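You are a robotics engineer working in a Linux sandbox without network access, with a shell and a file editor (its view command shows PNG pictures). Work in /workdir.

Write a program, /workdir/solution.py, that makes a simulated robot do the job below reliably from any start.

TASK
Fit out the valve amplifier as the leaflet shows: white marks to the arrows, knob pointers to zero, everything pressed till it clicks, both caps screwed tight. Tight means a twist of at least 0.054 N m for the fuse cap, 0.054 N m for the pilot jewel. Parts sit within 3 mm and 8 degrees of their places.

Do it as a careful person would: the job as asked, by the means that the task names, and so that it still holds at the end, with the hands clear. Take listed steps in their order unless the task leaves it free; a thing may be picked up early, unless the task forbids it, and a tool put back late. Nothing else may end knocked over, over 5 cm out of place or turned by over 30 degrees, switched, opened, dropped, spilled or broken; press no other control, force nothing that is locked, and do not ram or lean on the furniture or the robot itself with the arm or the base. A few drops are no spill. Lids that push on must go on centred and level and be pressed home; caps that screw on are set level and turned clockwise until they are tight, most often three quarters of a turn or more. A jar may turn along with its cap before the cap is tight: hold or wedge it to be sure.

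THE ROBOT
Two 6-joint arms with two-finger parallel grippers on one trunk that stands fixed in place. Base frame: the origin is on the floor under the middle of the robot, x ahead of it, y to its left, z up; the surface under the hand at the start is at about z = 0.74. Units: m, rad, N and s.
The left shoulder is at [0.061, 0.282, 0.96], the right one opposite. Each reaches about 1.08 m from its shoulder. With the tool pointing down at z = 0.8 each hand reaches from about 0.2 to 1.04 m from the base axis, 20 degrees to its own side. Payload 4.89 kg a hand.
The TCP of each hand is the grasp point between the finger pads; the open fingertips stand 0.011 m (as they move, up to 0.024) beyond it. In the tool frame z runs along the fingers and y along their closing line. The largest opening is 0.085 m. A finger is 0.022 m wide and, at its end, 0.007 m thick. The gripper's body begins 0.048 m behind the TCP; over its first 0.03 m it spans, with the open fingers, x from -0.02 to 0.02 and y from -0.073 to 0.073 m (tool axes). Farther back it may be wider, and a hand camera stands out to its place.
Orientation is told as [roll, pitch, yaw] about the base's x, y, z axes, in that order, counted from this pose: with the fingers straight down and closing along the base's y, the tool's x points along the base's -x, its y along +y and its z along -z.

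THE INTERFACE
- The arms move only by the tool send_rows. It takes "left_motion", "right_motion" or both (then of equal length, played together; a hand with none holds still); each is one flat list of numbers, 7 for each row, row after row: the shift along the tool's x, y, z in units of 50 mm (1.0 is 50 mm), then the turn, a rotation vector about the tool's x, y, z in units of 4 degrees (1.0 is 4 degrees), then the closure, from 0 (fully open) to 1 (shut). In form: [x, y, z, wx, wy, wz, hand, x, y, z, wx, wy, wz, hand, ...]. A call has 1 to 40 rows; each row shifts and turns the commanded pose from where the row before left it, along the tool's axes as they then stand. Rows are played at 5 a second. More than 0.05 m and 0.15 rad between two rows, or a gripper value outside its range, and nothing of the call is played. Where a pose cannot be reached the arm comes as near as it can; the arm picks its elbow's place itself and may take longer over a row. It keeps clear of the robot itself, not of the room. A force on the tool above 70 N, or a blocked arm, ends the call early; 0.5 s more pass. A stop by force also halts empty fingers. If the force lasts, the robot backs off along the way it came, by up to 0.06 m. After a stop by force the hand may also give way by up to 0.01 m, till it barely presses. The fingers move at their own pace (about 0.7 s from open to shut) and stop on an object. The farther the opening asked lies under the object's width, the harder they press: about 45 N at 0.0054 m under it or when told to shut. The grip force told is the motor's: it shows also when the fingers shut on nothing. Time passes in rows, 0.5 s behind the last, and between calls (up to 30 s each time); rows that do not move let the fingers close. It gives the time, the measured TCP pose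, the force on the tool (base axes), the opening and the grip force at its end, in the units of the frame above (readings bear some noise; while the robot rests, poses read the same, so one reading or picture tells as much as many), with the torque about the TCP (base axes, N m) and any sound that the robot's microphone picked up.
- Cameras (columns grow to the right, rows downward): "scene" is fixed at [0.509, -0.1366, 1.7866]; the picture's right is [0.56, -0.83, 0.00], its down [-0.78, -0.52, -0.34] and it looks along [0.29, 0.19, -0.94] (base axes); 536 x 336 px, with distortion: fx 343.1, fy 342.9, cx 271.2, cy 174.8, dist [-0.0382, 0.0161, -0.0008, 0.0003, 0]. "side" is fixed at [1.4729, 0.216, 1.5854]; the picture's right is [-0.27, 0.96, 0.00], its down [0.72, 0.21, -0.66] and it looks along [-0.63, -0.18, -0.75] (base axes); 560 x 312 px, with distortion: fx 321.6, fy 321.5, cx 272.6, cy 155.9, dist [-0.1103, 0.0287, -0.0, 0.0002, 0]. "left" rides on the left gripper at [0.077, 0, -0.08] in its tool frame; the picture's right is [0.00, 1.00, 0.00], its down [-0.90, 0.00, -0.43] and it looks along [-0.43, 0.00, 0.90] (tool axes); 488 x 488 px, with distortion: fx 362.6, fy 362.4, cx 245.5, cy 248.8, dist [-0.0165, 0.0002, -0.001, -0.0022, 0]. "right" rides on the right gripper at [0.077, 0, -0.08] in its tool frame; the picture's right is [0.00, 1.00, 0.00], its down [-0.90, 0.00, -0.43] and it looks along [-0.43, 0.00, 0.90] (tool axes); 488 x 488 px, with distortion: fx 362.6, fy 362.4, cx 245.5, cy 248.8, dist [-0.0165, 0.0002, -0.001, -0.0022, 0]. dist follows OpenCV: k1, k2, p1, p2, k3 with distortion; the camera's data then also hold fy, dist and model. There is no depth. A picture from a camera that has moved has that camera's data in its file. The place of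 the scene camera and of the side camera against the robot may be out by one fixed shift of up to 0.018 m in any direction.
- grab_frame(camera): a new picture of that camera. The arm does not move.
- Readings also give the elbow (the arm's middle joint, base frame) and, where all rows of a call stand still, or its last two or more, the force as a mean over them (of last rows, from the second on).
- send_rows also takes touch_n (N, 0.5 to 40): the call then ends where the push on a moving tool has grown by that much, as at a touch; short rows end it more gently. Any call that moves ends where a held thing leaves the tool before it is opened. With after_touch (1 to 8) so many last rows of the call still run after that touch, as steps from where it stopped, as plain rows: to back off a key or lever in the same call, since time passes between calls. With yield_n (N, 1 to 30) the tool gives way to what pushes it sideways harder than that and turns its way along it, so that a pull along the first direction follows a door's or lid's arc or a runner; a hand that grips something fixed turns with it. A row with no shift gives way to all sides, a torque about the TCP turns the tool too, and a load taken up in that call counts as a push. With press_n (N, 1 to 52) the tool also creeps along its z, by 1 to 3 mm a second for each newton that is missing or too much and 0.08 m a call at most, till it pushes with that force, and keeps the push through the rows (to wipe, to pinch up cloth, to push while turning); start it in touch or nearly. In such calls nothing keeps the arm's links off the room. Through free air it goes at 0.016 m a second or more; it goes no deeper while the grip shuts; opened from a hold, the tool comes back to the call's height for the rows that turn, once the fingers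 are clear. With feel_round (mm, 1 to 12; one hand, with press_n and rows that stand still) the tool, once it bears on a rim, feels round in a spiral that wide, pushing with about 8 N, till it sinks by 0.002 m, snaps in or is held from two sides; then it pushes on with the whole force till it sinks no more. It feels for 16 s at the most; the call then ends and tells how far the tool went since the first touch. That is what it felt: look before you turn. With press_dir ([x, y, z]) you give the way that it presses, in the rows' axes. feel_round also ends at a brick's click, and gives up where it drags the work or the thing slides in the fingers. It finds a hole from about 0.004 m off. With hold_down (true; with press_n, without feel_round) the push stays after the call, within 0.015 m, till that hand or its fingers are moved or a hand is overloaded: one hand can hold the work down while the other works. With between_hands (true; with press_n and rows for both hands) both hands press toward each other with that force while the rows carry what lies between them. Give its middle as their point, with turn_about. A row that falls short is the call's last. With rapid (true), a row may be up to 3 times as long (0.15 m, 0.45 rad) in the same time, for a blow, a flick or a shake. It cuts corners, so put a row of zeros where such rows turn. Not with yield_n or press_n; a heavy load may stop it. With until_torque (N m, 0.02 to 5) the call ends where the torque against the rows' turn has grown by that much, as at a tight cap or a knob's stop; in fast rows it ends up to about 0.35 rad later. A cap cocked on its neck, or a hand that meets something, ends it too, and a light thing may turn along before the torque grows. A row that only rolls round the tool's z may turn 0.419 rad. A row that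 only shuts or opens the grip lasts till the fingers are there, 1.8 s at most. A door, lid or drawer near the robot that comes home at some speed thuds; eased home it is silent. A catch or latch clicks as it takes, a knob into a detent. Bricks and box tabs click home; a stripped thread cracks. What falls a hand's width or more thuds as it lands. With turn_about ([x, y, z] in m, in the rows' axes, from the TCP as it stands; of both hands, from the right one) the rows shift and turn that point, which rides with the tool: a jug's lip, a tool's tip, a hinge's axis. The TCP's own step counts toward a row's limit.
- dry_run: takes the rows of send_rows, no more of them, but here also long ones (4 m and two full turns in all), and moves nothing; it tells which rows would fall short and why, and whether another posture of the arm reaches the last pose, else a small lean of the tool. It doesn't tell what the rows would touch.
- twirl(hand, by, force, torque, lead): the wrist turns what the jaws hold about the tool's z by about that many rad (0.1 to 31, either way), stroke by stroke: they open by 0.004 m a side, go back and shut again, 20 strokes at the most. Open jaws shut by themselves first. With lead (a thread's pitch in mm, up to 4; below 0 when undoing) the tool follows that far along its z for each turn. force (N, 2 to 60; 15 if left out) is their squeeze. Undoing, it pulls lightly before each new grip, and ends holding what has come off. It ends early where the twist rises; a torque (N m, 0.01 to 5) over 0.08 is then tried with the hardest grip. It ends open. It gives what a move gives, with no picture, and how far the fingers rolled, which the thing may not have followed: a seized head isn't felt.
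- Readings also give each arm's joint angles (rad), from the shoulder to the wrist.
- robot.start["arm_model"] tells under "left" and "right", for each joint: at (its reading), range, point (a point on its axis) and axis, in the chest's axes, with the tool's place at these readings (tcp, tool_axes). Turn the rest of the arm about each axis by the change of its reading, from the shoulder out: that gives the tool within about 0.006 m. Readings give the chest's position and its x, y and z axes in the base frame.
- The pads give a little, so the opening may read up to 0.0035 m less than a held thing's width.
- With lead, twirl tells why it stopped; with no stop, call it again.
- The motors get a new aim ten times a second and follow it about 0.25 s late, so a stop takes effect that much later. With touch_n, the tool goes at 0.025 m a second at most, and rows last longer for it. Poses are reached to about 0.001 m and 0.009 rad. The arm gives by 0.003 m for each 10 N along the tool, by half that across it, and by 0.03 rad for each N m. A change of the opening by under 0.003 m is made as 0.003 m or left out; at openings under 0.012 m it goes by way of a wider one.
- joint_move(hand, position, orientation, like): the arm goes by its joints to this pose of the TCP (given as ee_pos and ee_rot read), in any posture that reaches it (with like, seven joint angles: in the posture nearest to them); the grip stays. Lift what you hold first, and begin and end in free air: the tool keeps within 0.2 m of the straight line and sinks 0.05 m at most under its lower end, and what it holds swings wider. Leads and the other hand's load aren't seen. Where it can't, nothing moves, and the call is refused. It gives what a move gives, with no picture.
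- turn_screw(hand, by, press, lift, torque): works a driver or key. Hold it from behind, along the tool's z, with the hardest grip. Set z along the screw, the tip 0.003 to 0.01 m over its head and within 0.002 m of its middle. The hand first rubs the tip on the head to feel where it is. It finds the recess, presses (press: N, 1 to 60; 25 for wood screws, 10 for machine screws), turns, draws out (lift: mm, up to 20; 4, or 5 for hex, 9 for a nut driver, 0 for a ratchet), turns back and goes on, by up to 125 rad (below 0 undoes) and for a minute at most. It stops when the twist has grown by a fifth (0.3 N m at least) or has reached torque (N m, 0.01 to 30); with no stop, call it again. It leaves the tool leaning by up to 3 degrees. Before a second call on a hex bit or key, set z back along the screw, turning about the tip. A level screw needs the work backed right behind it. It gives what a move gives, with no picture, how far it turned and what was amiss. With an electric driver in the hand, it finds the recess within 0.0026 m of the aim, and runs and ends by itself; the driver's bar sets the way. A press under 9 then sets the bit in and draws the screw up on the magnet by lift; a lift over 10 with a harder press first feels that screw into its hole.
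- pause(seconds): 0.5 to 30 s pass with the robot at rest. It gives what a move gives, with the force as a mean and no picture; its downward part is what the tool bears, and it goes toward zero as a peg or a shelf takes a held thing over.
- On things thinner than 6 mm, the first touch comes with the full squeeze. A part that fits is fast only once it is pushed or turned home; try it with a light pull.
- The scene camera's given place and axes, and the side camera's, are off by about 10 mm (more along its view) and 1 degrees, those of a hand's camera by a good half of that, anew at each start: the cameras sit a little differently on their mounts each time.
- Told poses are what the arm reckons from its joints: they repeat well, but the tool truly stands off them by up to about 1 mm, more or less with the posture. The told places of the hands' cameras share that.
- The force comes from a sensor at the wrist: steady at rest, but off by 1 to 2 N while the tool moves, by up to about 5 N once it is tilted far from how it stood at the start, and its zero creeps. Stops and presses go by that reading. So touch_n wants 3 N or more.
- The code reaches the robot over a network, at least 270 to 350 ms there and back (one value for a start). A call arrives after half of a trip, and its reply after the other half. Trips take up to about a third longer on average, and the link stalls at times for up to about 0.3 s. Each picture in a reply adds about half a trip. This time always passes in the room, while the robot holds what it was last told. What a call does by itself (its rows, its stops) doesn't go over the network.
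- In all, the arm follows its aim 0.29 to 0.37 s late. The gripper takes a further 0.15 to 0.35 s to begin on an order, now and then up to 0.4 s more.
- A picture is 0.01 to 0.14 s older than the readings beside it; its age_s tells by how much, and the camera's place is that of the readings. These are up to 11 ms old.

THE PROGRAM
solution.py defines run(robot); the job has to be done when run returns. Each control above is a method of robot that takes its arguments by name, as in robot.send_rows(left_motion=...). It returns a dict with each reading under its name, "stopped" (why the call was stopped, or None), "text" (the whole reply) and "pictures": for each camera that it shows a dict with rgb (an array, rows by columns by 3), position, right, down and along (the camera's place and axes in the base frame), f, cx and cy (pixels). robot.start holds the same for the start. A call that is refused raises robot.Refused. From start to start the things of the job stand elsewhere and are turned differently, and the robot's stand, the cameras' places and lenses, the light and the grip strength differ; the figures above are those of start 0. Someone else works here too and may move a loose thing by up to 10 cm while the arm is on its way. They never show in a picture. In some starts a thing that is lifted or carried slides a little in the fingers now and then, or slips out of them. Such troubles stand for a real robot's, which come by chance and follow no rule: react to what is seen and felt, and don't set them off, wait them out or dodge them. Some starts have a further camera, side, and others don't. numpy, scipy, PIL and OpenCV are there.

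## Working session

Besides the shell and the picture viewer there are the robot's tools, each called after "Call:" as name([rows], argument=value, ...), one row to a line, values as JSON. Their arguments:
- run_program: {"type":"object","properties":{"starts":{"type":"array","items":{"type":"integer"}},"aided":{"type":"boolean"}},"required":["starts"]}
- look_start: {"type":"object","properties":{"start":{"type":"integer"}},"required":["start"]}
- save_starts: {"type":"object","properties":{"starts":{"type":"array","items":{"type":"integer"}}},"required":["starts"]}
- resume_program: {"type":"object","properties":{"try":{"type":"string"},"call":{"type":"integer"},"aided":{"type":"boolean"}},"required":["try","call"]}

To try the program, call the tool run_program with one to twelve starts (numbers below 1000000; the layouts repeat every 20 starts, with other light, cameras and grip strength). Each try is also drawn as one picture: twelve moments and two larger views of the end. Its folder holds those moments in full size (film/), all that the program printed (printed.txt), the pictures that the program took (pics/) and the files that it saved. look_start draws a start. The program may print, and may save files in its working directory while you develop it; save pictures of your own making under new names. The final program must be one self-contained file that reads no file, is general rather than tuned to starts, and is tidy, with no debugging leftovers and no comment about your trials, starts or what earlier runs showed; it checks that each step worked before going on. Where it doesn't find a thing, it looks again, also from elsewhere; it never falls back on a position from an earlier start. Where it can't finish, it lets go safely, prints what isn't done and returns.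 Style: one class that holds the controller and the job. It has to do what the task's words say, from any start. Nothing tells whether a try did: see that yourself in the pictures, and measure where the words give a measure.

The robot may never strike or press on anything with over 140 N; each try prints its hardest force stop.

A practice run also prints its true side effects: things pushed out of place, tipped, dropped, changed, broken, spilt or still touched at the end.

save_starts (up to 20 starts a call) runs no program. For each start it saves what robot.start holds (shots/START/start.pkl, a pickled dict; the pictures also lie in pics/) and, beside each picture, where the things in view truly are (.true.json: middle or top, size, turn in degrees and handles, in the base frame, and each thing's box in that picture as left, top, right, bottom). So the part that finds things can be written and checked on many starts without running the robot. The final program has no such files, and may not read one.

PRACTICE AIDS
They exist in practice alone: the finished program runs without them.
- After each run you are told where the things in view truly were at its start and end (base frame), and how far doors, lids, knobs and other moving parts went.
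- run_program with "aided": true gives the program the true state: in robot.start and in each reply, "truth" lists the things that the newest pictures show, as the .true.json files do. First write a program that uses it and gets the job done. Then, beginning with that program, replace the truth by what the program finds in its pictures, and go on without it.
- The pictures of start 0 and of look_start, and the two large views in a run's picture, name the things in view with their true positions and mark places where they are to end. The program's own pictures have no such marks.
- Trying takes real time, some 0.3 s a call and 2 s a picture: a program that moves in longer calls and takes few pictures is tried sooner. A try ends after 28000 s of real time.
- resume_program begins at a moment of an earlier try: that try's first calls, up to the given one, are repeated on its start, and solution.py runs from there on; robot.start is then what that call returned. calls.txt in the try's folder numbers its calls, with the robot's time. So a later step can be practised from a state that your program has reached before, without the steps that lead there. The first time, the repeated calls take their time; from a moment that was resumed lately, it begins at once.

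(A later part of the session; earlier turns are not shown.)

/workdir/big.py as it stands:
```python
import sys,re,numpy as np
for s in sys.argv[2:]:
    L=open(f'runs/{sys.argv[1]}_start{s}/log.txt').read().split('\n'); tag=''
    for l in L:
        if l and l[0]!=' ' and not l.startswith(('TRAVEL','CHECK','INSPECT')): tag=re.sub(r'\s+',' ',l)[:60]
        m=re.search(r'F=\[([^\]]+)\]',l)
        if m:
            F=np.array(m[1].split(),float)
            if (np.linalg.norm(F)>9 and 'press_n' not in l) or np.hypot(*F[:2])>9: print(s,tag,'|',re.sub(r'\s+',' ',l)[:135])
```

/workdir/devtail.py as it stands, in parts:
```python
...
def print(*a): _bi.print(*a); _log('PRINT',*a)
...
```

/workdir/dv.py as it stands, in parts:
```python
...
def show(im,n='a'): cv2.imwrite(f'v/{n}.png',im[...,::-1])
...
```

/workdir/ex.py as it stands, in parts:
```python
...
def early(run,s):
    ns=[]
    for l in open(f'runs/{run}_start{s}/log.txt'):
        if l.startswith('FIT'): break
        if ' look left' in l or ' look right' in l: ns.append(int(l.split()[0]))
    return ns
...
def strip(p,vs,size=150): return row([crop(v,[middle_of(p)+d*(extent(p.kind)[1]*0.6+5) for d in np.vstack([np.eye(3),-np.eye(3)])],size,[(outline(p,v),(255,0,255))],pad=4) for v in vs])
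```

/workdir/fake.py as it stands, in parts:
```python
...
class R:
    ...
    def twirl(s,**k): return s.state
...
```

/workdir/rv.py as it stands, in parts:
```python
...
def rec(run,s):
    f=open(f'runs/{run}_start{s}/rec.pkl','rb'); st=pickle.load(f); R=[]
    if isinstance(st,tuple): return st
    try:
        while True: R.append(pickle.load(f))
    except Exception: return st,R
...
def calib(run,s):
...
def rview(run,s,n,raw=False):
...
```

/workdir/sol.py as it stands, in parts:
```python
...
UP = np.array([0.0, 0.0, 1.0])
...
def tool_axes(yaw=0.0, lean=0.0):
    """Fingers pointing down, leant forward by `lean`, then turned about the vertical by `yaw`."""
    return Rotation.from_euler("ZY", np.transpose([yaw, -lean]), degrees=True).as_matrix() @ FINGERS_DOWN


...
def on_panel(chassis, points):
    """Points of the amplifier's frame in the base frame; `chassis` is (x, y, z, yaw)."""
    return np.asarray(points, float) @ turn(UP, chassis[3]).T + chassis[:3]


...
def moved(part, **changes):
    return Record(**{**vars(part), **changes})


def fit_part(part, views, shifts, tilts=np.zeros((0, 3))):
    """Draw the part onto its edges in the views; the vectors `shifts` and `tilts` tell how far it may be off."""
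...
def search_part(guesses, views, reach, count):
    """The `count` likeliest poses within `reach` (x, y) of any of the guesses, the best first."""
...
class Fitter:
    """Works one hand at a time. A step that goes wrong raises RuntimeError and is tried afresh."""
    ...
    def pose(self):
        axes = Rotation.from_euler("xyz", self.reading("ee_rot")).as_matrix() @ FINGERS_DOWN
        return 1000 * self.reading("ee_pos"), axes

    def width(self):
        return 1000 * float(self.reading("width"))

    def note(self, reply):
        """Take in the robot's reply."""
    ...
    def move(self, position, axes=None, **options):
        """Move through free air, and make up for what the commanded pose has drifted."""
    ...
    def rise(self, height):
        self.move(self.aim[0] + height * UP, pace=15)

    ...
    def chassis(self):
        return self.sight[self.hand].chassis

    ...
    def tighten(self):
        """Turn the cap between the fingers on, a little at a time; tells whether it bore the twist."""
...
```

```bash
cd /workdir; cat > t30.py <<'E'
from ex import *
import sys
rows=[]
for run,s in (('019',0),('019',4),('019',8),('019',3)):
    ns=early(run,s)[-6:]; vs=[rview(run,s,n) for n in ns]; sg=calib(run,s)['left']
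    p=Record(kind='fuse',foot=np.array([758,335,sg.chassis[2]-49.]),axis=UP,sunk=11,mark=None)
    f=fit_part(p,vs,np.diag([1.5,1.5,1])); print(s,f.foot,f.score,last)
    r=search_part([moved(p,foot=np.r_[on_panel(sg.chassis,(-20,330,0))[:2],p.foot[2]])],vs,(210,140),6); print([(x.foot.round().tolist(),round(x.score,2)) for x in r])
    rows.append(strip(f,vs,170))
show(col(rows))
E
OMP_NUM_THREADS=1 python t30.py
```

```text
0 [759.13 334.87 748.17] 0.14612042378528137 [array([0.24]), array([0.6], dtype=float32)]
[([759.0, 335.0, 748.0], np.float64(0.15)), ([989.0, 223.0, 747.0], np.float64(0.1)), ([955.0, 454.0, 746.0], np.float64(0.08)), ([1026.0, 258.0, 748.0], np.float64(0.08)), ([915.0, 454.0, 748.0], np.float64(0.07)), ([994.0, 403.0, 747.0], np.float64(0.07))]
4 [757.87 334.93 748.58] 0.12128251760684339 [array([0.27]), array([0.45], dtype=float32)]
[([756.0, 265.0, 747.0], np.float64(0.1)), ([992.0, 222.0, 749.0], np.float64(0.08)), ([954.0, 454.0, 746.0], np.float64(0.07)), ([997.0, 401.0, 748.0], np.float64(0.06)), ([979.0, 233.0, 748.0], np.float64(0.06)), ([917.0, 454.0, 749.0], np.float64(0.06))]
8 [757.42 334.75 748.16] 0.12263895486958715 [array([0.19]), array([0.64], dtype=float32)]
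[([757.0, 335.0, 748.0], np.float64(0.12)), ([991.0, 219.0, 748.0], np.float64(0.1)), ([981.0, 231.0, 749.0], np.float64(0.09)), ([943.0, 454.0, 747.0], np.float64(0.08)), ([1002.0, 447.0, 748.0], np.float64(0.07)), ([1025.0, 351.0, 748.0], np.float64(0.07))]
3 [758.32 334.68 748.73] 0.16668956305070276 [array([0.28]), array([0.6], dtype=float32)]
[([758.0, 335.0, 749.0], np.float64(0.17)), ([991.0, 211.0, 748.0], np.float64(0.1)), ([756.0, 265.0, 747.0], np.float64(0.1)), ([994.0, 227.0, 747.0], np.float64(0.07)), ([934.0, 452.0, 747.0], np.float64(0.06)), ([955.0, 452.0, 747.0], np.float64(0.06))]
```

View /workdir/v/a.png

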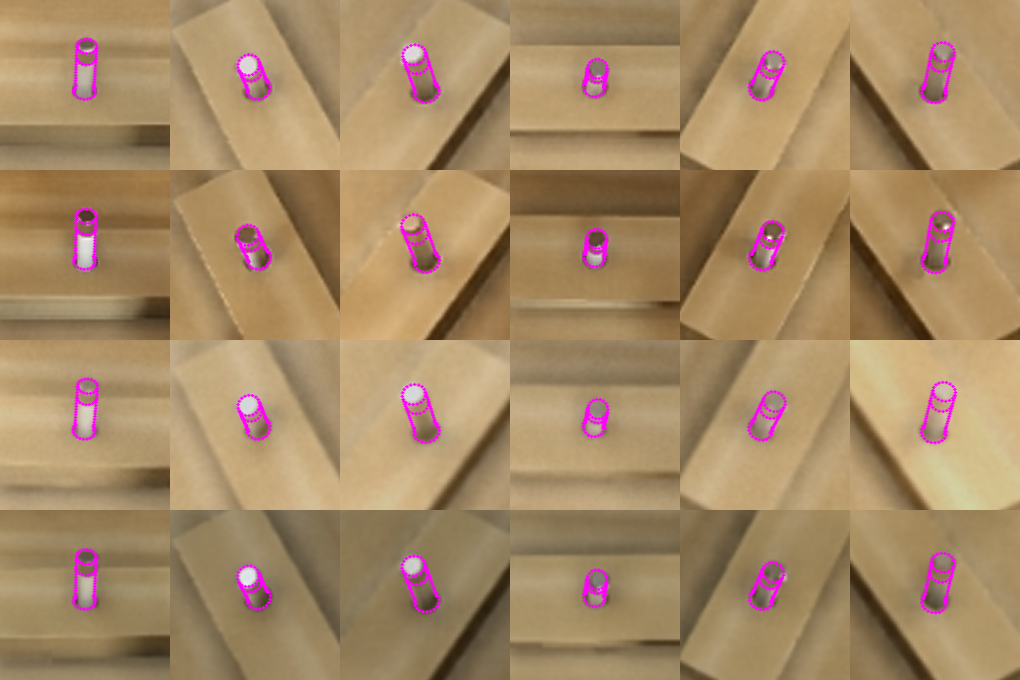

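```bash
cd /workdir; cat > tr.py <<'E'
# truth of a named thing over time:  tr.py run start name
from rv import *
import sys
st,R=rec(sys.argv[1],int(sys.argv[2])); prev=[]
for n,(name,k,r) in enumerate(R,1):
    if name!='grab_frame': continue
    for t in r.get('truth',[]):
        if sys.argv[3] in t['name']:
            c=np.r_[np.array(t['centre'])*1000,t['yaw'],t['tilt']]
            if not any(abs(c-p).max()<1.5 for p in prev): prev.append(c); print(n,t['name'],c.round(1))
E
OMP_NUM_THREADS=1 python tr.py 019 1 can; grep -n -E "^FIT|PRINT|INJECT" runs/019_start1/log.txt | cut -c1-90 | head -20
```

```text
2 can capacitor [ 840.  265.  787. -101.    0.]
2 can capacitor [ 840.  405.  787. -112.    0.]
128 can capacitor [ 836.  240.  791. -102.   52.]
227 can capacitor [ 837.  240.  791. -105.   52.]
262 can capacitor [ 838.  240.  791. -108.   52.]
342 can capacitor [ 838.  240.  791. -111.   52.]
356 can capacitor [839. 266. 808. -89.   1.]
365 can capacitor [839. 266. 787. -90.   0.]
391 can capacitor [841. 261. 787. -86.   0.]
439 can capacitor [837. 111. 854. -89.   0.]
447 can capacitor [837. 110. 833. -90.   0.]
461 can capacitor [837. 170. 854. -89.   0.]
469 can capacitor [838. 170. 834. -87.   2.]
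735 can capacitor [ 840.  110.  839. -102.    4.]
116:FIT power valve (80, -70) 13.5
147:FIT power valve (80, -8) 13.5
164:INJECT 0 8
167:PRINT Setback: the power valve slipped out of the fingers.
186:FIT power valve (80, -8) 13.5
336:FIT rectifier (80, 55) 13.5
371:FIT input transformer (0, -150) 13.5
387:INJECT 1 2
390:PRINT Setback: the input transformer slipped out of the fingers.
410:FIT input transformer (0, -150) 13.5
483:FIT can (0, 90) 13.5
546:INJECT 0 2
549:PRINT Setback: the can slipped out of the fingers.
570:FIT can (0, 90) 13.5
638:FIT can (0, 150) 13.5
669:FIT preamp valve (0, 30) 13.5
702:FIT preamp valve (0, -30) 13.5
736:FIT preamp valve (0, -90) 13.5
768:FIT shield (0, 30) 0
800:FIT shield (0, -30) 0
```

```bash
cd /workdir; grep -n -E "^FIT" runs/019_start1/log.txt | tail -16 | cut -c1-70; sed -n 610,702p runs/019_start1/log.txt | cut -c1-190 | sed 's/  */ /g'
```

```text
638:FIT can (0, 150) 13.5
669:FIT preamp valve (0, 30) 13.5
702:FIT preamp valve (0, -30) 13.5
736:FIT preamp valve (0, -90) 13.5
768:FIT shield (0, 30) 0
800:FIT shield (0, -30) 0
835:FIT shield (0, -90) 0
867:FIT bulb (-68, 100) -0.5
898:FIT fuse (-68, 150) -0.5
927:FIT jewel (-68, 100) 4.5
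964:FIT jewel (-68, 100) 4.5
1040:FIT fuse cap (-68, 150) 10
1076:FIT red knob (-68, 40) 2
1107:FIT cream knob (-68, -20) 2
1139:FIT cream knob (-68, -80) 2
1171:FIT black knob (-68, -140) 2
TAKE <can [840.7 261.7 765.4] ax[ 0. 0. 100.] m-176.6 s0.45> 
 428 t=901 l send_1 p=[845. 270.2 895.9] r=[ 0.1 0.1 -119.7] F=[-0.6 -0.1 -0.1] Tz=-0.02 w=48.0 
 429 t=906 l send_17 p=[840.9 261.8 856.3] r=[ 0.1 -15.1 0.1] F=[-0.1 0.3 -1.1] Tz=-0.02 w=48.0 
 430 look left
CHECKED <can [840.9 261.3 765.2] ax[ 0. 0. 100.] m-177.0 s0.36> TRUE can capac d[ 0.1 -0.3 -1. ] mark -176.0 tilt 0
 431 t=907 l send_1 p=[840.9 261.9 856.3] r=[ 0.1 -15.1 -0.1] F=[-0.2 0.4 -0.9] Tz=-0.02 w=48.0 
 432 t=910 l send_4 {'touch_n': 6} p=[840.9 261.8 821.1] r=[ 0.1 -15.1 -0.1] F=[-0.3 0.5 -0.3] Tz=-0.02 w=48.0 
 433 look left
CHECKED <can [841. 261.6 765.2] ax[ 0. 0. 100.] m-176.6 s0.38> TRUE can capac d[ 0. -0.6 -0.9] mark -176.0 tilt 0
 434 t=912 l send_1 p=[840.8 261.7 821.2] r=[ 0.1 -15.2 -0.1] F=[ 0. 0.7 -0.7] Tz=-0.03 w=34.4 
 435 t=914 l send_2 p=[840.9 261.9 845.6] r=[ 0.1 -15.1 -0.1] F=[-0.5 0.5 -2.3] Tz=-0.03 w=34.4 
HOVER <can [837. 110.9 811.5] ax[ 0. 0. 100.] m180.0 s0.00>
 436 t=915 l send_2 p=[840.9 262.1 902.4] r=[ 0.1 -15.1 -0.1] F=[-0.2 0.6 -2.1] Tz=-0.04 w=34.4 
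 437 t=917 l send_4 p=[836.9 111.4 902.2] r=[ 0.2 -14.9 -2.9] F=[-0.3 0.6 -1.9] Tz=-0.04 w=34.4 
 438 t=918 l send_1 p=[837. 111.1 887.4] r=[ 0.2 -14.9 -2.9] F=[-0.4 0.7 -1.3] Tz=-0.02 w=34.4 
 439 look left
INSPECT <can [836.9 111.7 831.6] ax[ 0.5 -0.2 100. ] m-179.2 s0.23> tool [14.5 0.4 53.9] TRUE can capac d[-0. -0.7 -0.3] mark -179.0 tilt 0
 440 t=920 l send_1 p=[837.1 111.2 887.4] r=[ 0.2 -14.9 -3.4] F=[-0.1 0.6 -1.5] Tz=-0.03 w=34.4 
 441 t=922 l send_10 {'touch_n': 3} p=[837.8 110.6 877.6] r=[ 0.1 -14.9 -3.4] F=[-0.5 0.5 -0.6] Tz=-0.03 w=34.4 ['stopped in row 7 (left hand): the force on the tool changed by as much a
 442 t=926 l send_8 {'press_n': 22, 'feel_round': 3} p=[837.2 110.6 867.1] r=[ 0.1 -15.3 -3.4] F=[0.1 0.1 0.6] Tz=-0.01 w=34.4 ['the left tool went since the first touch: [0.0002, 0.0, -0
RELEASE
 443 t=927 l send_4 {'press_n': 1} p=[837.3 110.6 867.1] r=[ 0.1 -15.3 -3.4] F=[-0.3 0.5 1.9] Tz=-0.01 w=34.4 
 444 t=929 l send_1 p=[837.2 110.7 865.9] r=[ 0.1 -15.3 -3.4] F=[ 0. 0.4 -0.8] Tz=-0.02 w=42.8 
 445 t=930 l send_3 p=[837.5 110.7 900.3] r=[ 0.1 -15.3 -3.4] F=[-0.3 0.1 -1.9] Tz=-0.01 w=42.8 
 446 t=932 l send_1 p=[837.3 110.5 902. ] r=[ 0.1 -15.3 -3.4] F=[-0.6 0.3 -1.4] Tz=-0.02 w=42.8 
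CONFIRM <can [837. 110.9 811.5] ax[ 0. 0. 100.] m180.0 s0.00>
 447 look left
CONFIRMED <can [837.1 110.7 811.5] ax[ -0.5 0.9 100. ] m-179.5 s0.35> [ 0.1 -0.3 0. ] TRUE can capac d[-0. -0.9 -1.3] mark -180.0 tilt 0
FIT can (0, 150) 13.5
TAKE <can [839.9 405.8 765.1] ax[ 0. 0. 100.] m156.2 s0.42> 
 448 t=934 l send_1 p=[837.3 110.5 902. ] r=[ 0.1 -15.3 -3.4] F=[-0.6 -0.1 -1.1] Tz=-0.01 w=48.8 
 449 t=935 l send_1 p=[837.4 110.6 917. ] r=[ 0.1 -15.3 -3.4] F=[ 0. 0.8 -1.5] Tz=-0.04 w=48.8 
 450 t=937 l send_7 p=[839.8 406. 917. ] r=[ -0.2 -15.2 -19.8] F=[-0.1 0.4 -1.1] Tz=-0.02 w=48.8 
 451 t=939 l send_2 p=[840.2 405.9 855.9] r=[ -0.1 -15.1 -19.8] F=[ 0.4 0. -0.7] Tz=0.0 w=48.8 
 452 look left
CHECKED <can [840.1 405.8 764.9] ax[ 0. 0. 100.] m156.5 s0.37> TRUE can capac d[-0.1 -0.8 -0.6] mark 158.0 tilt 0
 453 t=940 l send_1 p=[840.2 405.9 855.9] r=[ -0.1 -15.1 -19.8] F=[ 0.3 0.6 -0.5] Tz=-0.01 w=48.8 
 454 t=943 l send_4 {'touch_n': 6} p=[840.2 406. 820.6] r=[ -0.1 -15.1 -19.8] F=[-0.2 0.6 -0.9] Tz=-0.01 w=48.8 
 455 look left
CHECKED <can [840.3 405.4 765.1] ax[ 0. 0. 100.] m156.9 s0.30> TRUE can capac d[-0.3 -0.4 -0.8] mark 158.0 tilt 0
 456 t=945 l send_1 p=[840.1 406. 820.7] r=[ -0.1 -15.1 -19.8] F=[-0.3 0.5 -0.5] Tz=-0.01 w=34.4 
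 457 t=946 l send_2 p=[840. 406. 845.1] r=[ -0.1 -15.1 -19.8] F=[ 0.3 0.8 -1.7] Tz=-0.03 w=34.4 
HOVER <can [837. 170.9 811.5] ax[ 0. 0. 100.] m180.0 s0.00>
 458 t=948 l send_2 p=[840.2 406. 901.8] r=[ -0.1 -15.1 -19.8] F=[-0.3 0.5 -1.7] Tz=-0.03 w=34.4 
 459 t=950 l send_6 p=[837.2 170.8 902.2] r=[ -0.3 -14.9 3.7] F=[-0.6 0.2 -1.4] Tz=-0.02 w=34.4 
 460 t=951 l send_1 p=[837.6 170.9 887.3] r=[ -0.3 -14.9 3.7] F=[-0.2 0.4 -1.4] Tz=-0.01 w=34.4 
 461 look left
INSPECT <can [837.8 170.5 831.9] ax[ 0.4 0.3 100. ] m178.9 s0.23> tool [14. -0.1 53.6] TRUE can capac d[-0.9 -0.6 -0.6] mark -179.0 tilt 0
 462 t=953 l send_1 p=[837. 171.2 886.9] r=[ -0.3 -14.9 4.7] F=[-0.7 0.2 -1.5] Tz=0.0 w=34.4 
 463 t=955 l send_10 {'touch_n': 3} p=[837.3 170.7 875.6] r=[ -0.3 -14.9 4.7] F=[-0.3 -0.2 -2.2] Tz=-0.01 w=34.4 ['stopped in row 7 (left hand): the force on the tool changed by as much a
 464 t=967 l send_8 {'press_n': 22, 'feel_round': 3} p=[838. 174.2 866.5] r=[ -3.5 -13.8 6. ] F=[-1.6 -0.9 -5.7] Tz=0.02 w=34.4 ['the left tool went since the first touch: [0.0006, 0.003
RELEASE
 465 t=969 l send_4 {'press_n': 1} p=[838.3 174.2 866.5] r=[ -3.5 -13.8 6. ] F=[-5.7 -1. 4.1] Tz=-0.01 w=34.4 
 466 t=971 l send_1 p=[838.4 174.1 866.6] r=[ -3.4 -13.8 6. ] F=[-0.2 0.2 -0.6] Tz=-0.01 w=42.8 
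 467 t=972 l send_3 p=[838.5 174.6 897.7] r=[ -3.4 -13.8 6. ] F=[-0.3 0.4 -1.2] Tz=-0.03 w=42.8 
 468 t=974 l send_1 p=[838.5 174.1 901.5] r=[ -3.8 -14.1 6.1] F=[-0.3 0.6 -1.2] Tz=-0.03 w=42.8 
CONFIRM <can [837. 170.9 811.5] ax[ 0. 0. 100.] m180.0 s0.00>
 469 look left
CONFIRMED <can [837. 171.4 812.1] ax[ 2.3 0.4 100. ] m-176.4 s0.34> [-0.1 0.4 0.6] TRUE can capac d[ 0.5 -1.5 -0.8] mark -177.0 tilt 2
FIT preamp valve (0, 30) 13.5
 470 t=977 l send_8 p=[ 599.8 400. 1018.6] r=[ 0. -0.4 0. ] F=[-0.6 -0.5 -0.3] Tz=-0.02 w=42.8 
 471 t=978 l send_1 p=[ 600. 399.8 1019.7] r=[-0.2 0.2 0. ] F=[-0.4 -0.3 -0.2] Tz=-0.02 w=42.8 
TAKE <preamp valve [ 925.8 -225.1 765.8] ax[ 0. 0. 100.] m175.4 s0.35> 
 472 t=980 r send_1 p=[ 599.8 -401.1 1020.2] r=[-0.1 0. 0.1] F=[-0.3 -0.1 0.5] Tz=0.0 w=42.4 
 473 t=984 r send_9 p=[ 926.7 -225.9 864.1] r=[ 0.1 -11.7 9.9] F=[-0.7 0.1 0.8] Tz=-0.02 w=42.4 
 474 t=986 r send_1 p=[ 925.1 -224.4 862.7] r=[ -0.1 -12.4 9.9] F=[-0.6 0.3 0.9] Tz=-0.04 w=42.4 
 475 t=987 r send_1 p=[ 925.9 -225.2 863.2] r=[ 0.1 -11.8 10.3] F=[-0.4 0.6 0.9] Tz=-0.04 w=42.4 
 476 look right
CHECKED <preamp valve [ 925.5 -225.3 765.7] ax[ 0. 0. 100.] m174.1 s0.35> TRUE preamp va d[-0.5 0.3 -0.9] mark 175.0 tilt 0
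 477 t=988 r send_1 p=[ 926. -225.2 863.5] r=[ 0. -11.9 10.2] F=[-0.4 0.5 0.9] Tz=-0.05 w=42.4 
 478 t=991 r send_4 {'touch_n': 6} p=[ 925.3 -225.2 825.2] r=[ 0. -12. 10.2] F=[-0.5 -0.1 1.3] Tz=-0.02 w=42.4 
 479 look right
CHECKED <preamp valve [ 925.9 -225. 765.7] ax[ 0. 0. 100.] m174.1 s0.35> TRUE preamp va d[-0.9 0. -0.9] mark 175.0 tilt 0
 480 t=993 r send_1 p=[ 925.2 -225.2 825.2] r=[ 0. -11.9 10.2] F=[-0.5 0.1 1.2] Tz=-0.02 w=27.6 
 481 t=994 r send_2 p=[ 925. -225.5 850.1] r=[ 0. -11.9 10.2] F=[-0.3 0.2 0.4] Tz=-0.04 w=27.6 
HOVER <preamp valve [837.6 49.7 812.1] ax[ 0. 0. 100.] m-180.0 s0.00>
 482 t=996 r send_3 p=[ 884.9 -225.5 951.7] r=[ 0. -11.9 10.2] F=[-0.3 -0.1 0.7] Tz=-0.02 w=27.6 
 483 t=999 r send_7 p=[837.2 48.5 952.2] r=[ -0.1 -11.7 16.3] F=[-0.7 0.3 0.7] Tz=-0.03 w=27.6 
 484 t=1001 r send_1 p=[836.5 50.8 950.5] r=[ -0.1 -11.8 16.2] F=[-0.1 0.2 0.6] Tz=-0.03 w=27.6 
 485 t=1003 r send_2 p=[837.7 49.8 891.7] r=[ 0.1 -12. 15.9] F=[-0.5 -0.1 0.7] Tz=-0.01 w=27.6 
 486 look right
INSPECT <preamp valve [837.9 49.3 831.8] ax[ -0.1 -0.2 100. ] m-179.0 s0.28> tool [12.4 -0.6 58.6] TRUE preamp va d[ 0.1 0.7 -1. ] mark -179.0 tilt 0
 487 t=1004 r send_1 p=[837.6 49.9 892.7] r=[ 0.1 -12. 14.9] F=[-0.4 0.1 0.9] Tz=-0.02 w=27.6 
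 488 t=1007 r send_10 {'touch_n': 3} p=[837.5 50.3 881.5] r=[ 0.1 -12. 14.9] F=[-0.6 0.5 1.7] Tz=-0.03 w=27.6 ['stopped in row 7 (right hand): the force on the tool changed by as much
 489 t=1011 r send_8 {'press_n': 22, 'feel_round': 3} p=[837.2 50.4 871.2] r=[ 0. -12.1 14.9] F=[-1. -0.6 2.2] Tz=-0.01 w=27.6 ['the right tool went since the first touch: [-0.0002, 0
RELEASE
 490 t=1013 r send_4 {'press_n': 1} p=[837.2 50.4 871.2] r=[ 0. -12.1 14.9] F=[-0.4 -0.5 -1.6] Tz=0.0 w=27.6 
 491 t=1014 r send_1 p=[837.3 50.6 872. ] r=[ 0. -12.1 14.9] F=[-0.4 0. 0.9] Tz=-0.02 w=36.4 
 492 t=1016 r send_3 p=[837.1 50.2 908.8] r=[ 0. -12.1 14.9] F=[-0.3 -0.1 0.4] Tz=-0.04 w=36.4 
CONFIRM <preamp valve [837.6 49.7 812.1] ax[ 0. 0. 100.] m-180.0 s0.00>
 493 look right
CONFIRMED <preamp valve [837.6 51.1 812.1] ax[ 0. -2.4 100. ] m-176.5 s0.39> [-0.1 1.4 0.1] TRUE preamp va d[-0.6 -0.5 -1.4] mark -180.0 tilt 0
FIT preamp valve (0, -30) 13.5
```

```bash
cd /workdir; OMP_NUM_THREADS=1 python - <<'E'
from rv import *
st,R=rec('019',1)
print([(n,[(np.array(t['centre'])*1000).round().tolist()+[t['yaw']] for t in r['truth'] if 'can' in t['name'] and t['centre'][1]<0.14]) for n,(name,k,r) in enumerate(R,1) if name=='grab_frame' and n>490 and any('can' in t['name'] and t['centre'][1]<0.14 for t in r.get('truth',[]))][::2])
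E
python big.py 019 1 | cut -c1-200 | tail -12; sed -n 927,1040p runs/019_start1/log.txt | grep -v -E "look|lead" | cut -c1-170 | sed 's/  */ /g' | tail -62
```

```text
[(493, [[837.0, 110.0, 833.0, -90.0]]), (502, [[837.0, 110.0, 833.0, -90.0]]), (518, [[837.0, 110.0, 833.0, -90.0]]), (527, [[837.0, 110.0, 833.0, -90.0]]), (541, [[837.0, 110.0, 833.0, -90.0]]), (550, [[837.0, 110.0, 833.0, -90.0]]), (564, [[837.0, 110.0, 833.0, -90.0]]), (573, [[837.0, 110.0, 833.0, -90.0]]), (590, [[837.0, 110.0, 833.0, -90.0]]), (599, [[837.0, 110.0, 833.0, -90.0]]), (613, [[837.0, 110.0, 833.0, -90.0]]), (622, [[837.0, 110.0, 833.0, -90.0]]), (635, [[837.0, 110.0, 833.0, -90.0]]), (641, [[837.0, 110.0, 833.0, -90.0]]), (655, [[837.0, 110.0, 833.0, -90.0]]), (662, [[837.0, 110.0, 833.0, -90.0]]), (674, [[837.0, 110.0, 833.0, -90.0]]), (678, [[837.0, 110.0, 833.0, -90.0]]), (682, [[837.0, 110.0, 833.0, -90.0]]), (686, [[837.0, 110.0, 833.0, -90.0]]), (690, [[837.0, 110.0, 833.0, -90.0]]), (694, [[837.0, 110.0, 833.0, -90.0]]), (698, [[837.0, 110.0, 833.0, -90.0]]), (702, [[837.0, 110.0, 833.0, -90.0]]), (706, [[837.0, 110.0, 833.0, -90.0]]), (712, [[837.0, 110.0, 833.0, -90.0]]), (735, [[840.0, 110.0, 839.0, -102.0]]), (743, [[840.0, 110.0, 839.0, -102.0]]), (762, [[839.0, 110.0, 839.0, -102.0]]), (770, [[839.0, 110.0, 839.0, -102.0]]), (784, [[839.0, 110.0, 839.0, -102.0]]), (793, [[839.0, 110.0, 839.0, -102.0]]), (807, [[839.0, 110.0, 839.0, -102.0]]), (815, [[839.0, 110.0, 839.0, -102.0]]), (830, [[839.0, 110.0, 839.0, -102.0]]), (838, [[839.0, 110.0, 839.0, -102.0]]), (851, [[839.0, 110.0, 839.0, -102.0]])]
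 669 t=1328 l send_7 p=[700. 20.3 923.2] r=[ 0.1 -24.9 0. ] F=[-0.3 -0.1 -1.6] Tz=0.0 w=8.0 
 670 t=1330 l send_1 p=[700.1 20.7 923.2] r=[ 0. -24.9 0. ] F=[-0.1 0.3 -1.5] Tz=-0.02 w=85.2 
 672 t=1334 l send_11 p=[778.5 -9.7 952.5] r=[ 0. 0.1 59.8] F=[-0.3 -1.1 -0.7] Tz=-0.02 w=85.2 
 673 t=1335 l send_1 p=[780.1 -9.2 952.1] r=[ 0. 0.1 59.7] F=[-0.4 -1.2 -0.5] Tz=-0.02 w=85.2 
 675 t=1338 l send_8 p=[814.4 -8.7 952. ] r=[ 0.1 0.1 119.9] F=[-0.2 -1.1 -0.1] Tz=-0.02 w=85.2 
 677 t=1342 l send_15 p=[762.4 21.7 952.1] r=[-0.1 -0.1 0. ] F=[-0.1 -1.1 0. ] Tz=-0.01 w=85.2 
 679 t=1345 l send_8 p=[780.1 51.8 951.8] r=[ -0.2 -0.1 -59.9] F=[-0.4 -1.3 -0.1] Tz=-0.01 w=85.2 
 681 t=1348 l send_8 p=[814. 51.7 951.9] r=[ 0. -0.2 -119.9] F=[-0.6 -1.2 -0.9] Tz=-0.01 w=85.2 
 chassis [837. 20.9 798. -0. ] [837.2 20.8 797.8 -0.3] 20
FIT jewel (-68, 100) 4.5
SEARCH [817.4 349.7 779.6] <jewel [769. 121. 802.5] ax[ 0. 0. 100.] m- s0.00>
 683 t=1354 l send_19 p=[690.1 349.7 929.7] r=[ -0.3 -25. 0.2] F=[ 0.5 -0.5 -1.9] Tz=0.03 w=85.2 
 685 t=1357 l send_11 p=[791.6 304.6 969.2] r=[-0.1 0. 60.1] F=[-0.1 -1.1 -1. ] Tz=-0.02 w=85.2 
 687 t=1360 l send_8 p=[842.8 304.7 969.2] r=[ 0.1 0. 120.1] F=[-0.1 -0.9 -0.5] Tz=-0.02 w=85.2 
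 689 t=1365 l send_15 p=[764.9 349.9 969.7] r=[-0.1 -0.2 0.1] F=[ 0.4 -1. -0.5] Tz=-0.01 w=85.2 
 691 t=1368 l send_8 p=[790.9 394.8 969.1] r=[ -0.1 -0.1 -60. ] F=[ 0.1 -0.8 -0.8] Tz=-0.03 w=85.2 
 693 t=1371 l send_8 p=[843.4 394.6 969.6] r=[ -0.1 0. -120.1] F=[-0.6 -1.5 -0.4] Tz=-0.02 w=85.2 
 (locate cpu 7)
EXAMINE <jewel [690. 301.3 748.9] ax[ 0.2 1.9 100. ] m- s0.26> <jewel [769. 121. 802.5] ax[ 0. 0. 100.] m- s0.00>
 695 t=1385 l send_19 p=[639.3 301.7 851.4] r=[ 0.1 -25. 0. ] F=[ 0.3 0.3 -1.7] Tz=-0.01 w=85.2 
 697 t=1388 l send_11 p=[685.4 293.6 864.7] r=[ 0.2 -0.2 60.1] F=[-0.5 -1.2 -0.6] Tz=-0.02 w=85.2 
 699 t=1391 l send_8 p=[694.2 293.7 864.5] r=[ 0.3 -0.2 119.9] F=[-0.4 -1.1 -0.6] Tz=-0.02 w=85.2 
 701 t=1396 l send_15 p=[681. 301.3 864.5] r=[-0.1 0. 0.1] F=[-0.1 -0.7 -0.3] Tz=-0.02 w=85.2 
 703 t=1399 l send_8 p=[685.8 309.5 864.6] r=[ -0.2 0. -59.9] F=[-0.2 -1.4 -0.4] Tz=-0.02 w=85.2 
 705 t=1402 l send_8 p=[694.9 309.2 864.6] r=[ -0.3 0. -120. ] F=[-0.3 -0.8 -0.6] Tz=-0.02 w=85.2 
 (locate cpu 4)
EXAMINEED <jewel [690. 301.4 749.2] ax[ 0. 0. 100.] m- s0.22> TRUE pilot jew d[ 0. -1.4 -0.5] mark -180.0 tilt 0
 (examine cpu 5)
 missing [] last <jewel [690. 301.4 749.2] ax[ 0. 0. 100.] m- s0.24>
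 (search cpu 15)
TAKE <jewel [690. 301.4 749.2] ax[ 0. 0. 100.] m- s0.24> 
 707 t=1410 l send_1 p=[694.4 309.2 864.6] r=[ -0.3 0. -119.9] F=[-0.2 -0.7 -0.7] Tz=-0.02 w=35.6 
 708 t=1414 l send_15 p=[690.3 301.1 813.1] r=[0. 0.1 0.3] F=[-0.2 -1. -0.3] Tz=-0.01 w=35.6 
CHECKED <jewel [690.1 301. 749.2] ax[ 0. 0. 100.] m- s0.19> TRUE pilot jew d[-0.1 -1. -0.4] mark -180.0 tilt 0
 710 t=1416 l send_1 p=[690.4 301.2 813.1] r=[0. 0.1 0.2] F=[-0.2 -1. -0.1] Tz=0.0 w=35.6 
 711 t=1418 l send_4 {'touch_n': 6} p=[690.2 301. 778.2] r=[0. 0.1 0.2] F=[ 0.2 -0.5 -0.1] Tz=-0.02 w=35.6 
CHECKED <jewel [690.2 301. 749. ] ax[ 0. 0. 100.] m- s0.21> TRUE pilot jew d[-0.2 -1. -0.3] mark -180.0 tilt 0
 713 t=1420 l send_1 p=[690.1 301. 778.2] r=[0. 0.1 0.2] F=[ 0.1 -0.8 -0.3] Tz=-0.02 w=21.6 
 714 t=1421 l send_2 p=[690.1 300.9 802.8] r=[0. 0.1 0.2] F=[ 0.2 -0.8 -0.7] Tz=-0.02 w=21.6 
HOVER <jewel [769. 121. 802.5] ax[ 0. 0. 100.] m- s0.00>
 715 t=1423 l send_2 p=[689.9 300.7 862.8] r=[0. 0.1 0.2] F=[-0.4 -1.2 -1.1] Tz=-0.02 w=21.6 
 716 t=1425 l send_5 p=[769.3 120.9 862.9] r=[0. 0.1 0.2] F=[ 0.1 -0.8 -0.6] Tz=-0.03 w=21.6 
INSPECT <jewel [769.4 121.3 834. ] ax[ 0. -0. 100.] m- s0.19> tool [-0.2 0.4 28.9] TRUE pilot jew d[ 0.6 -1.3 -0.2] mark -180.0 tilt 1
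 718 t=1426 l send_1 p=[769.2 121. 863. ] r=[0. 0.1 0.2] F=[ 0.2 -0.6 -0.8] Tz=-0.03 w=21.6 
 719 t=1430 l send_14 {'touch_n': 3} p=[769.1 120.5 834.7] r=[0. 0.1 0.2] F=[-0.4 -0.6 0.4] Tz=-0.01 w=21.6 ['stopped in row 13 (left hand): the force on the tool chan
 720 t=1435 l send_8 {'press_n': 6, 'feel_round': 2} p=[769. 120.5 834.6] r=[ 0. -0.2 0.2] F=[-0.1 -0.2 0.7] Tz=-0.01 w=21.6 ['the left tool went since the first tou
 721 t=1436 l send_4 {'press_n': 3} p=[769. 120.5 834.6] r=[ 0. -0.2 0.2] F=[-1. 0.2 3.8] Tz=-0.02 w=21.6 
TIGHTEN
 724 t=1521 l send_20 p=[767.5 120.5 845.4] r=[-0.1 0. 39.9] F=[ 0.6 -0.1 -0.7] Tz=-0.04 w=85.2 
 725 t=1523 l pause0 {'seconds': 1} p=[767.6 120.5 845.5] r=[-0.1 0. 39.8] F=[ 0.9 -0.3 -0.9] Tz=-0.03 w=85.2 
 726 t=1525 l send_1 p=[768.4 119.6 845.8] r=[-0.3 0. 39.8] F=[ 2.5 -2.7 -0.4] Tz=0.0 w=21.2 
 727 t=1527 l send_5 p=[768.3 119.7 845.8] r=[-0.2 0. 36.1] F=[ 2.1 -2.4 -0.3] Tz=0.07 w=21.2 
 728 t=1529 l pause0 {'seconds': 1} p=[768.3 119.7 845.8] r=[-0.2 0. 36.1] F=[ 2.4 -2.2 -0.6] Tz=0.06 w=21.2 
 729 t=1530 l send_4 p=[768.2 119.8 845.7] r=[-0.2 0. 32.2] F=[ 2.6 -2.3 -0.6] Tz=0.08 w=21.2 
 730 t=1532 l pause0 {'seconds': 1} p=[768.2 119.8 845.8] r=[-0.3 0. 32.1] F=[ 2.5 -2.1 -0.3] Tz=0.07 w=21.2 
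 731 t=1534 l send_5 p=[768.3 119.9 845.8] r=[-0.1 0.1 28.3] F=[ 3.5 -3.5 -0.4] Tz=0.3 w=21.6 
 732 t=1536 l pause0 {'seconds': 1} p=[768.2 119.9 845.7] r=[ 0. 0. 28.3] F=[ 3.2 -3. -0.3] Tz=0.26 w=21.6 
 733 t=1538 l send_1 p=[768.1 119.9 845.7] r=[ 0. 0. 27.9] F=[ 0.1 -0.4 -0.3] Tz=-0.02 w=85.2 
 734 t=1539 l send_3 p=[768. 120.1 880.2] r=[ 0. 0. 27.9] F=[ 0. -0.2 -0.9] Tz=-0.03 w=85.2 
CONFIRM <jewel [769. 121. 802.5] ax[ 0. 0. 100.] m- s0.00>
CONFIRMED <jewel [770. 121.1 802.5] ax[ -2.1 -0.8 100. ] m- s0.18> [ 1. 0.2 -0. ] TRUE pilot jew d[-0.7 -1. -0.7] mark -180.0 tilt 0
FIT fuse cap (-68, 150) 10
```

```bash
cd /workdir; grep -h -A0 "twirl" runs/019_start{1,3,9}/log.txt runs/018_start7/log.txt | sed 's/  */ /g' | cut -c1-330; OMP_NUM_THREADS=1 python - <<'E'
from rv import *
st,R=rec('019',1)
for n in (722,723): print([l for l in R[n-1][2]['text'].split('\n') if not l.startswith(('left_','right_','chest'))])
E
```

```text
 722 t=1467 l twirl0 {'by': 8, 'force': 15, 'torque': 0.07, 'lead': 1.5} p=[769.4 120.3 833.2] r=[ 0.2 -0.4 -98.1] F=[-0.5 -0.7 -0.7] Tz=-0.02 w=32.4 ['fingers rolled: 7.994', 'strokes: 4']
 723 t=1516 l twirl0 {'by': 8, 'force': 15, 'torque': 0.07, 'lead': 1.5} p=[767.7 120.3 845.5] r=[ 3.9 0.2 -108.7] F=[ 0.2 -0.4 -0.5] Tz=-0.02 w=85.2 ['fingers rolled: 3.473', 'strokes: 3', 'stopped: the twist at the wrist rose to the torque asked for']
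--
 753 t=1601 l twirl0 {'by': 8, 'force': 15, 'torque': 0.07, 'lead': 1.5} p=[769.6 170.3 840. ] r=[ -0.4 0.6 -98.3] F=[-0.1 -0.2 -1. ] Tz=-0.01 w=28.0 ['fingers rolled: 7.994', 'strokes: 4']
 754 t=1636 l twirl0 {'by': 8, 'force': 15, 'torque': 0.07, 'lead': 1.5} p=[769.5 170.5 839.6] r=[ 0.3 0.5 -1.6] F=[ 0.2 0.3 -0.5] Tz=-0.01 w=28.4 ['fingers rolled: 4.311', 'strokes: 4', 'stopped: the twist at the wrist rose to the torque asked for']
--
 548 t=1071 l twirl0 {'by': 8, 'force': 15, 'torque': 0.07, 'lead': 1.5} p=[768.8 119.3 831.3] r=[ 0.5 -0.3 -98.2] F=[ 0.7 -0.9 -0.9] Tz=0.0 w=32.4 ['fingers rolled: 7.994', 'strokes: 4']
 549 t=1098 l twirl0 {'by': 8, 'force': 15, 'torque': 0.07, 'lead': 1.5} p=[768.2 118.7 830.6] r=[ 0.5 -0.2 -111.3] F=[ 1. -1.1 -1.2] Tz=-0.02 w=33.1 ['fingers rolled: 3.456', 'strokes: 3', 'stopped: the twist at the wrist rose to the torque asked for']
--
 578 t=1180 l twirl0 {'by': 8, 'force': 15, 'torque': 0.07, 'lead': 1.5} p=[768.7 168.9 839.7] r=[ -0.3 0.7 -98.8] F=[ 1.1 -1.1 -1.6] Tz=-0.01 w=28.1 ['fingers rolled: 7.994', 'strokes: 4']
 579 t=1216 l twirl0 {'by': 8, 'force': 15, 'torque': 0.07, 'lead': 1.5} p=[769.2 169.2 838.7] r=[0.3 0.4 6.3] F=[ 1. -1.6 -1. ] Tz=0.0 w=28.1 ['fingers rolled: 4.206', 'strokes: 4', 'stopped: the twist at the wrist rose to the torque asked for']
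--
 636 t=1346 l twirl0 {'by': 8, 'force': 15, 'torque': 0.07, 'lead': 1.5} p=[769.4 120.2 832.4] r=[ 0.1 -0.5 -98.8] F=[ 0. -0.3 -0.1] Tz=-0.03 w=32.5 ['fingers rolled: 7.994', 'strokes: 4']
 637 t=1374 l twirl0 {'by': 8, 'force': 15, 'torque': 0.07, 'lead': 1.5} p=[769.7 120.6 831.5] r=[ -0.1 -0.5 -114. ] F=[ 0.3 0. -0.7] Tz=-0.03 w=33.3 ['fingers rolled: 3.473', 'strokes: 3', 'stopped: the twist at the wrist rose to the torque asked for']
--
 665 t=1458 l twirl0 {'by': 8, 'force': 15, 'torque': 0.07, 'lead': 1.5} p=[769.4 170.1 840.5] r=[ 0.1 -0.6 -98.2] F=[-0.2 -0.2 -0.2] Tz=-0.02 w=28.0 ['fingers rolled: 7.994', 'strokes: 4']
 666 t=1493 l twirl0 {'by': 8, 'force': 15, 'torque': 0.07, 'lead': 1.5} p=[769.4 169.9 838.8] r=[-0.4 -0.2 2.1] F=[-0.4 0. -0.2] Tz=-0.02 w=28.3 ['fingers rolled: 4.224', 'strokes: 4', 'stopped: the twist at the wrist rose to the torque asked for']
--
 575 t=1132 l twirl0 {'by': 8, 'force': 15, 'torque': 0.07, 'lead': 1.5} p=[769.2 120.1 831.8] r=[ -0.3 -0.6 -98.1] F=[-0.5 -0.1 0.1] Tz=-0.02 w=32.4 ['fingers rolled: 7.994', 'strokes: 4']
 576 t=1166 l twirl0 {'by': 8, 'force': 15, 'torque': 0.07, 'lead': 1.5} p=[769.5 120.1 831. ] r=[-0.8 0.2 -8.1] F=[0. 0. 0.3] Tz=0.01 w=32.4 ['fingers rolled: 4.485', 'strokes: 4', 'stopped: the twist at the wrist rose to the torque asked for']
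--
 609 t=1250 l twirl0 {'by': 8, 'force': 15, 'torque': 0.07, 'lead': 1.5} p=[769.1 170.2 838.6] r=[ 0.1 0.3 -98.6] F=[-0.4 -0.4 0. ] Tz=-0.02 w=28.1 ['fingers rolled: 7.994', 'strokes: 4']
 610 t=1285 l twirl0 {'by': 8, 'force': 15, 'torque': 0.07, 'lead': 1.5} p=[769.3 170. 838.1] r=[-0.1 0. -3.8] F=[-0.2 -0.4 0.1] Tz=-0.01 w=28.4 ['fingers rolled: 4.224', 'strokes: 4', 'stopped: the twist at the wrist rose to the torque asked for']
['clock: 1467.0', 'fingers rolled: 7.994', 'strokes: 4']
['clock: 1516.0', 'fingers rolled: 3.473', 'strokes: 3', 'stopped: the twist at the wrist rose to the torque asked for']
```

```bash
cd /workdir; sed -n '540,550p' runs/019_start3/calls.txt | cut -c1-160; cat sol.py > solution.py; cat >> solution.py <<'E'

def run(robot):
    F=Fitter(robot); F.hand='left'; F.aim=F.pose(); F.opening=0
    def say(t):
        r=F.reply; print(t,round(r['clock']),(F.pose()[0]).round(1),np.degrees(r['left_ee_rot']).round(1),round(F.width(),1),np.round(r['left_wrist_force'],1),r['left_torque'][2],[l for l in r['text'].split('\n') if not l.startswith(('left_','right_','chest','clock'))])
    centre=F.pose()[0]; by=0.8
    for i in range(12):
        F.note(robot.twirl(hand='left',by=by,force=15,torque=0.07,lead=1.5)); say('twirl')
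        F.aim,F.opening=F.pose(),F.width()
        if F.reply['stopped']: break
        F.move(np.r_[centre[:2],F.aim[0][2]],tool_axes(45)); by=1.57; say('back')
    print(F.tighten()); say('t')
    F.rise(35)
    print([t for t in robot.grab_frame(camera='left')['truth'] if 'can' in t['name'] or 'jewel' in t['name']])
E
```

```text
540 1024.6 s send_rows
541 1026.0 s send_rows
542 1028.1 s send_rows
543 1028.4 s grab_frame
544 1029.8 s send_rows
545 1033.3 s send_rows
546 1038.3 s send_rows
547 1040.1 s send_rows
548 1071.0 s twirl
549 1097.6 s twirl
550 1102.4 s send_rows
```

Call:
resume_program(try="019_start3", call=547, aided=true)

```text
start 3: the program ran to its end; ended at 1161 s after 25 calls; force stops 0; side effects: none; picture: runs/020_start3/film.png
truly, at the start (base frame, m): mains fuse middle [0.758, 0.335, 0.765], turned -90.0 degrees; rectifier valve middle [0.925, 0.405, 0.802], turned -75.0 degrees; power valve middle [0.925, 0.265, 0.802], turned -75.0 degrees; power valve middle [0.925, 0.335, 0.802], turned -89.0 degrees; can capacitor middle [0.84, 0.265, 0.787], turned -101.0 degrees; can capacitor middle [0.84, 0.405, 0.787], turned -112.0 degrees; input transformer middle [0.84, 0.335, 0.78], turned -96.0 degrees; preamp valve middle [0.925, -0.225, 0.791], turned -95.0 degrees; preamp valve middle [0.925, -0.295, 0.791], turned -113.0 degrees; preamp valve middle [0.925, -0.365, 0.791], turned -113.0 degrees; valve shield middle [0.84, -0.225, 0.791], turned -90.0 degrees; valve shield middle [0.84, -0.295, 0.791], turned -90.0 degrees; valve shield middle [0.84, -0.365, 0.791], turned -90.0 degrees; pilot bulb middle [0.758, 0.265, 0.763], turned -90.0 degrees; fuse cap middle [0.69, 0.37, 0.762], turned -90.0 degrees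; pilot jewel middle [0.69, 0.3, 0.764], turned -90.0 degrees
truly, at the end (base frame, m): rectifier valve middle [0.917, 0.075, 0.849], turned -89.0 degrees; power valve middle [0.917, -0.05, 0.848], turned -90.0 degrees; power valve middle [0.918, 0.012, 0.849], turned -87.0 degrees; can capacitor middle [0.837, 0.11, 0.833], turned -90.0 degrees; can capacitor middle [0.838, 0.17, 0.834], turned -91.0 degrees; input transformer middle [0.837, -0.13, 0.827], turned -91.0 degrees; preamp valve middle [0.837, 0.05, 0.837], turned -89.0 degrees; preamp valve middle [0.837, -0.01, 0.837], turned -90.0 degrees; preamp valve middle [0.837, -0.07, 0.837], turned -91.0 degrees; valve shield middle [0.837, 0.05, 0.84], turned -91.0 degrees; valve shield middle [0.837, -0.01, 0.84], turned -90.0 degrees; valve shield middle [0.837, -0.07, 0.84], turned -90.0 degrees; pilot bulb middle [0.769, 0.12, 0.812], turned -90.0 degrees; fuse cap middle [0.69, 0.37, 0.762], turned -90.0 degrees; pilot jewel middle [0.769, 0.12, 0.817], turned -90.0 degrees; red pointer knob middle [0.76, -0.365, 0.759], turned -65.0 degrees
01 ['fingers rolled: 1.571', 'strokes: 2']
back 1062 [768.4 119.2 831.3] [ 0.3  0.  45. ] 34.5 [ 1.2 -0.9 -0.9] -0.01 ["left joints allow a turn about the tool's z of: [4.014, -1.92]"]
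twirl 1071 [768.4 119.4 831. ] [  0.1  -0.1 -44.9] 32.9 [ 1.  -1.2 -0.9] 0.01 ['fingers rolled: 1.571', 'strokes: 2']
back 1074 [768.5 119.4 830.9] [ 0.1  0.2 45. ] 32.9 [ 1.3 -1.2 -0.8] -0.01 ["left joints allow a turn about the tool's z of: [4.014, -1.92]"]
twirl 1083 [768.8 119.2 830.4] [  0.    0.2 -44.8] 34.5 [ 0.7 -1.1 -1.1] 0.0 ['fingers rolled: 1.571', 'strokes: 2']
back 1086 [769.2 119.6 830.6] [-0.2  0.1 44.9] 34.5 [ 0.3 -1.  -0.5] -0.02 ["left joints allow a turn about the tool's z of: [4.014, -1.92]"]
twirl 1095 [768.9 119.2 829.9] [ -0.2   0.1 -45.3] 32.9 [ 1.1 -1.1 -1.5] -0.02 ['fingers rolled: 1.571', 'strokes: 2']
back 1098 [768.8 119.  829.9] [ 0.   0.1 45. ] 32.9 [ 0.5 -1.  -0.4] -0.02 ["left joints allow a turn about the tool's z of: [4.014, -1.92]"]
twirl 1107 [768.8 119.2 829.8] [ -0.1   0.  -44.7] 34.5 [ 0.8 -1.3 -0.6] -0.01 ['fingers rolled: 1.571', 'strokes: 2']
back 1110 [769.2 119.5 829.6] [-0.2 -0.1 44.8] 34.5 [ 0.8 -1.2 -0.8] -0.01 ["left joints allow a turn about the tool's z of: [4.014, -1.92]"]
twirl 1118 [769.1 118.8 829.3] [  0.   -0.2 -45.3] 32.9 [ 0.9 -1.  -0.8] 0.0 ['fingers rolled: 1.571', 'strokes: 2']
back 1122 [768.9 118.9 829.1] [ 0.2 -0.2 45. ] 32.9 [ 0.9 -1.  -1. ] -0.01 ["left joints allow a turn about the tool's z of: [4.014, -1.92]"]
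twirl 1130 [768.6 119.4 828.8] [  0.2  -0.2 -44.9] 34.5 [ 0.9 -0.9 -0.6] 0.01 ['fingers rolled: 1.571', 'strokes: 2']
back 1134 [768.4 119.3 828.6] [ 0.4 -0.2 45. ] 34.5 [ 1.1 -1.4 -1. ] -0.02 ["left joints allow a turn about the tool's z of: [4.014, -1.92]"]
twirl 1149 [768.5 119.  828.6] [ 0.4 -0.1 27.5] 33.1 [ 1.4 -0.6 -0.9] 0.01 ['fingers rolled: 0.593', 'strokes: 2', 'stopped: the twist at the wrist rose to the torque asked for']
True
t 1159 [768.3 119.  828.6] [ 0.1 -0.1 35.7] 33.6 [ 1.5 -1.4 -0.9] -0.01 ["left joints allow a turn about the tool's z of: [3.84, -2.094]"]
[{'name': 'can capacitor', 'centre': [0.837, 0.11, 0.833], 'size': [0.034, 0.034, 0.071], 'yaw': -90.0, 'tilt': 0, 'foot_top_z': [0.798, 0.869]}, {'name': 'can capacitor', 'centre': [0.838, 0.17, 0.834], 'size': [0.034, 0.034, 0.071], 'yaw': -91.0, 'tilt': 1, 'foot_top_z': [0.798, 0.87]}, {'name': 'pilot jewel', 'centre': [0.769, 0.12, 0.817], 'size': [0.022, 0.023, 0.03], 'yaw': -90.0, 'tilt': 0, 'foot_top_z': [0.802, 0.832]}]
```

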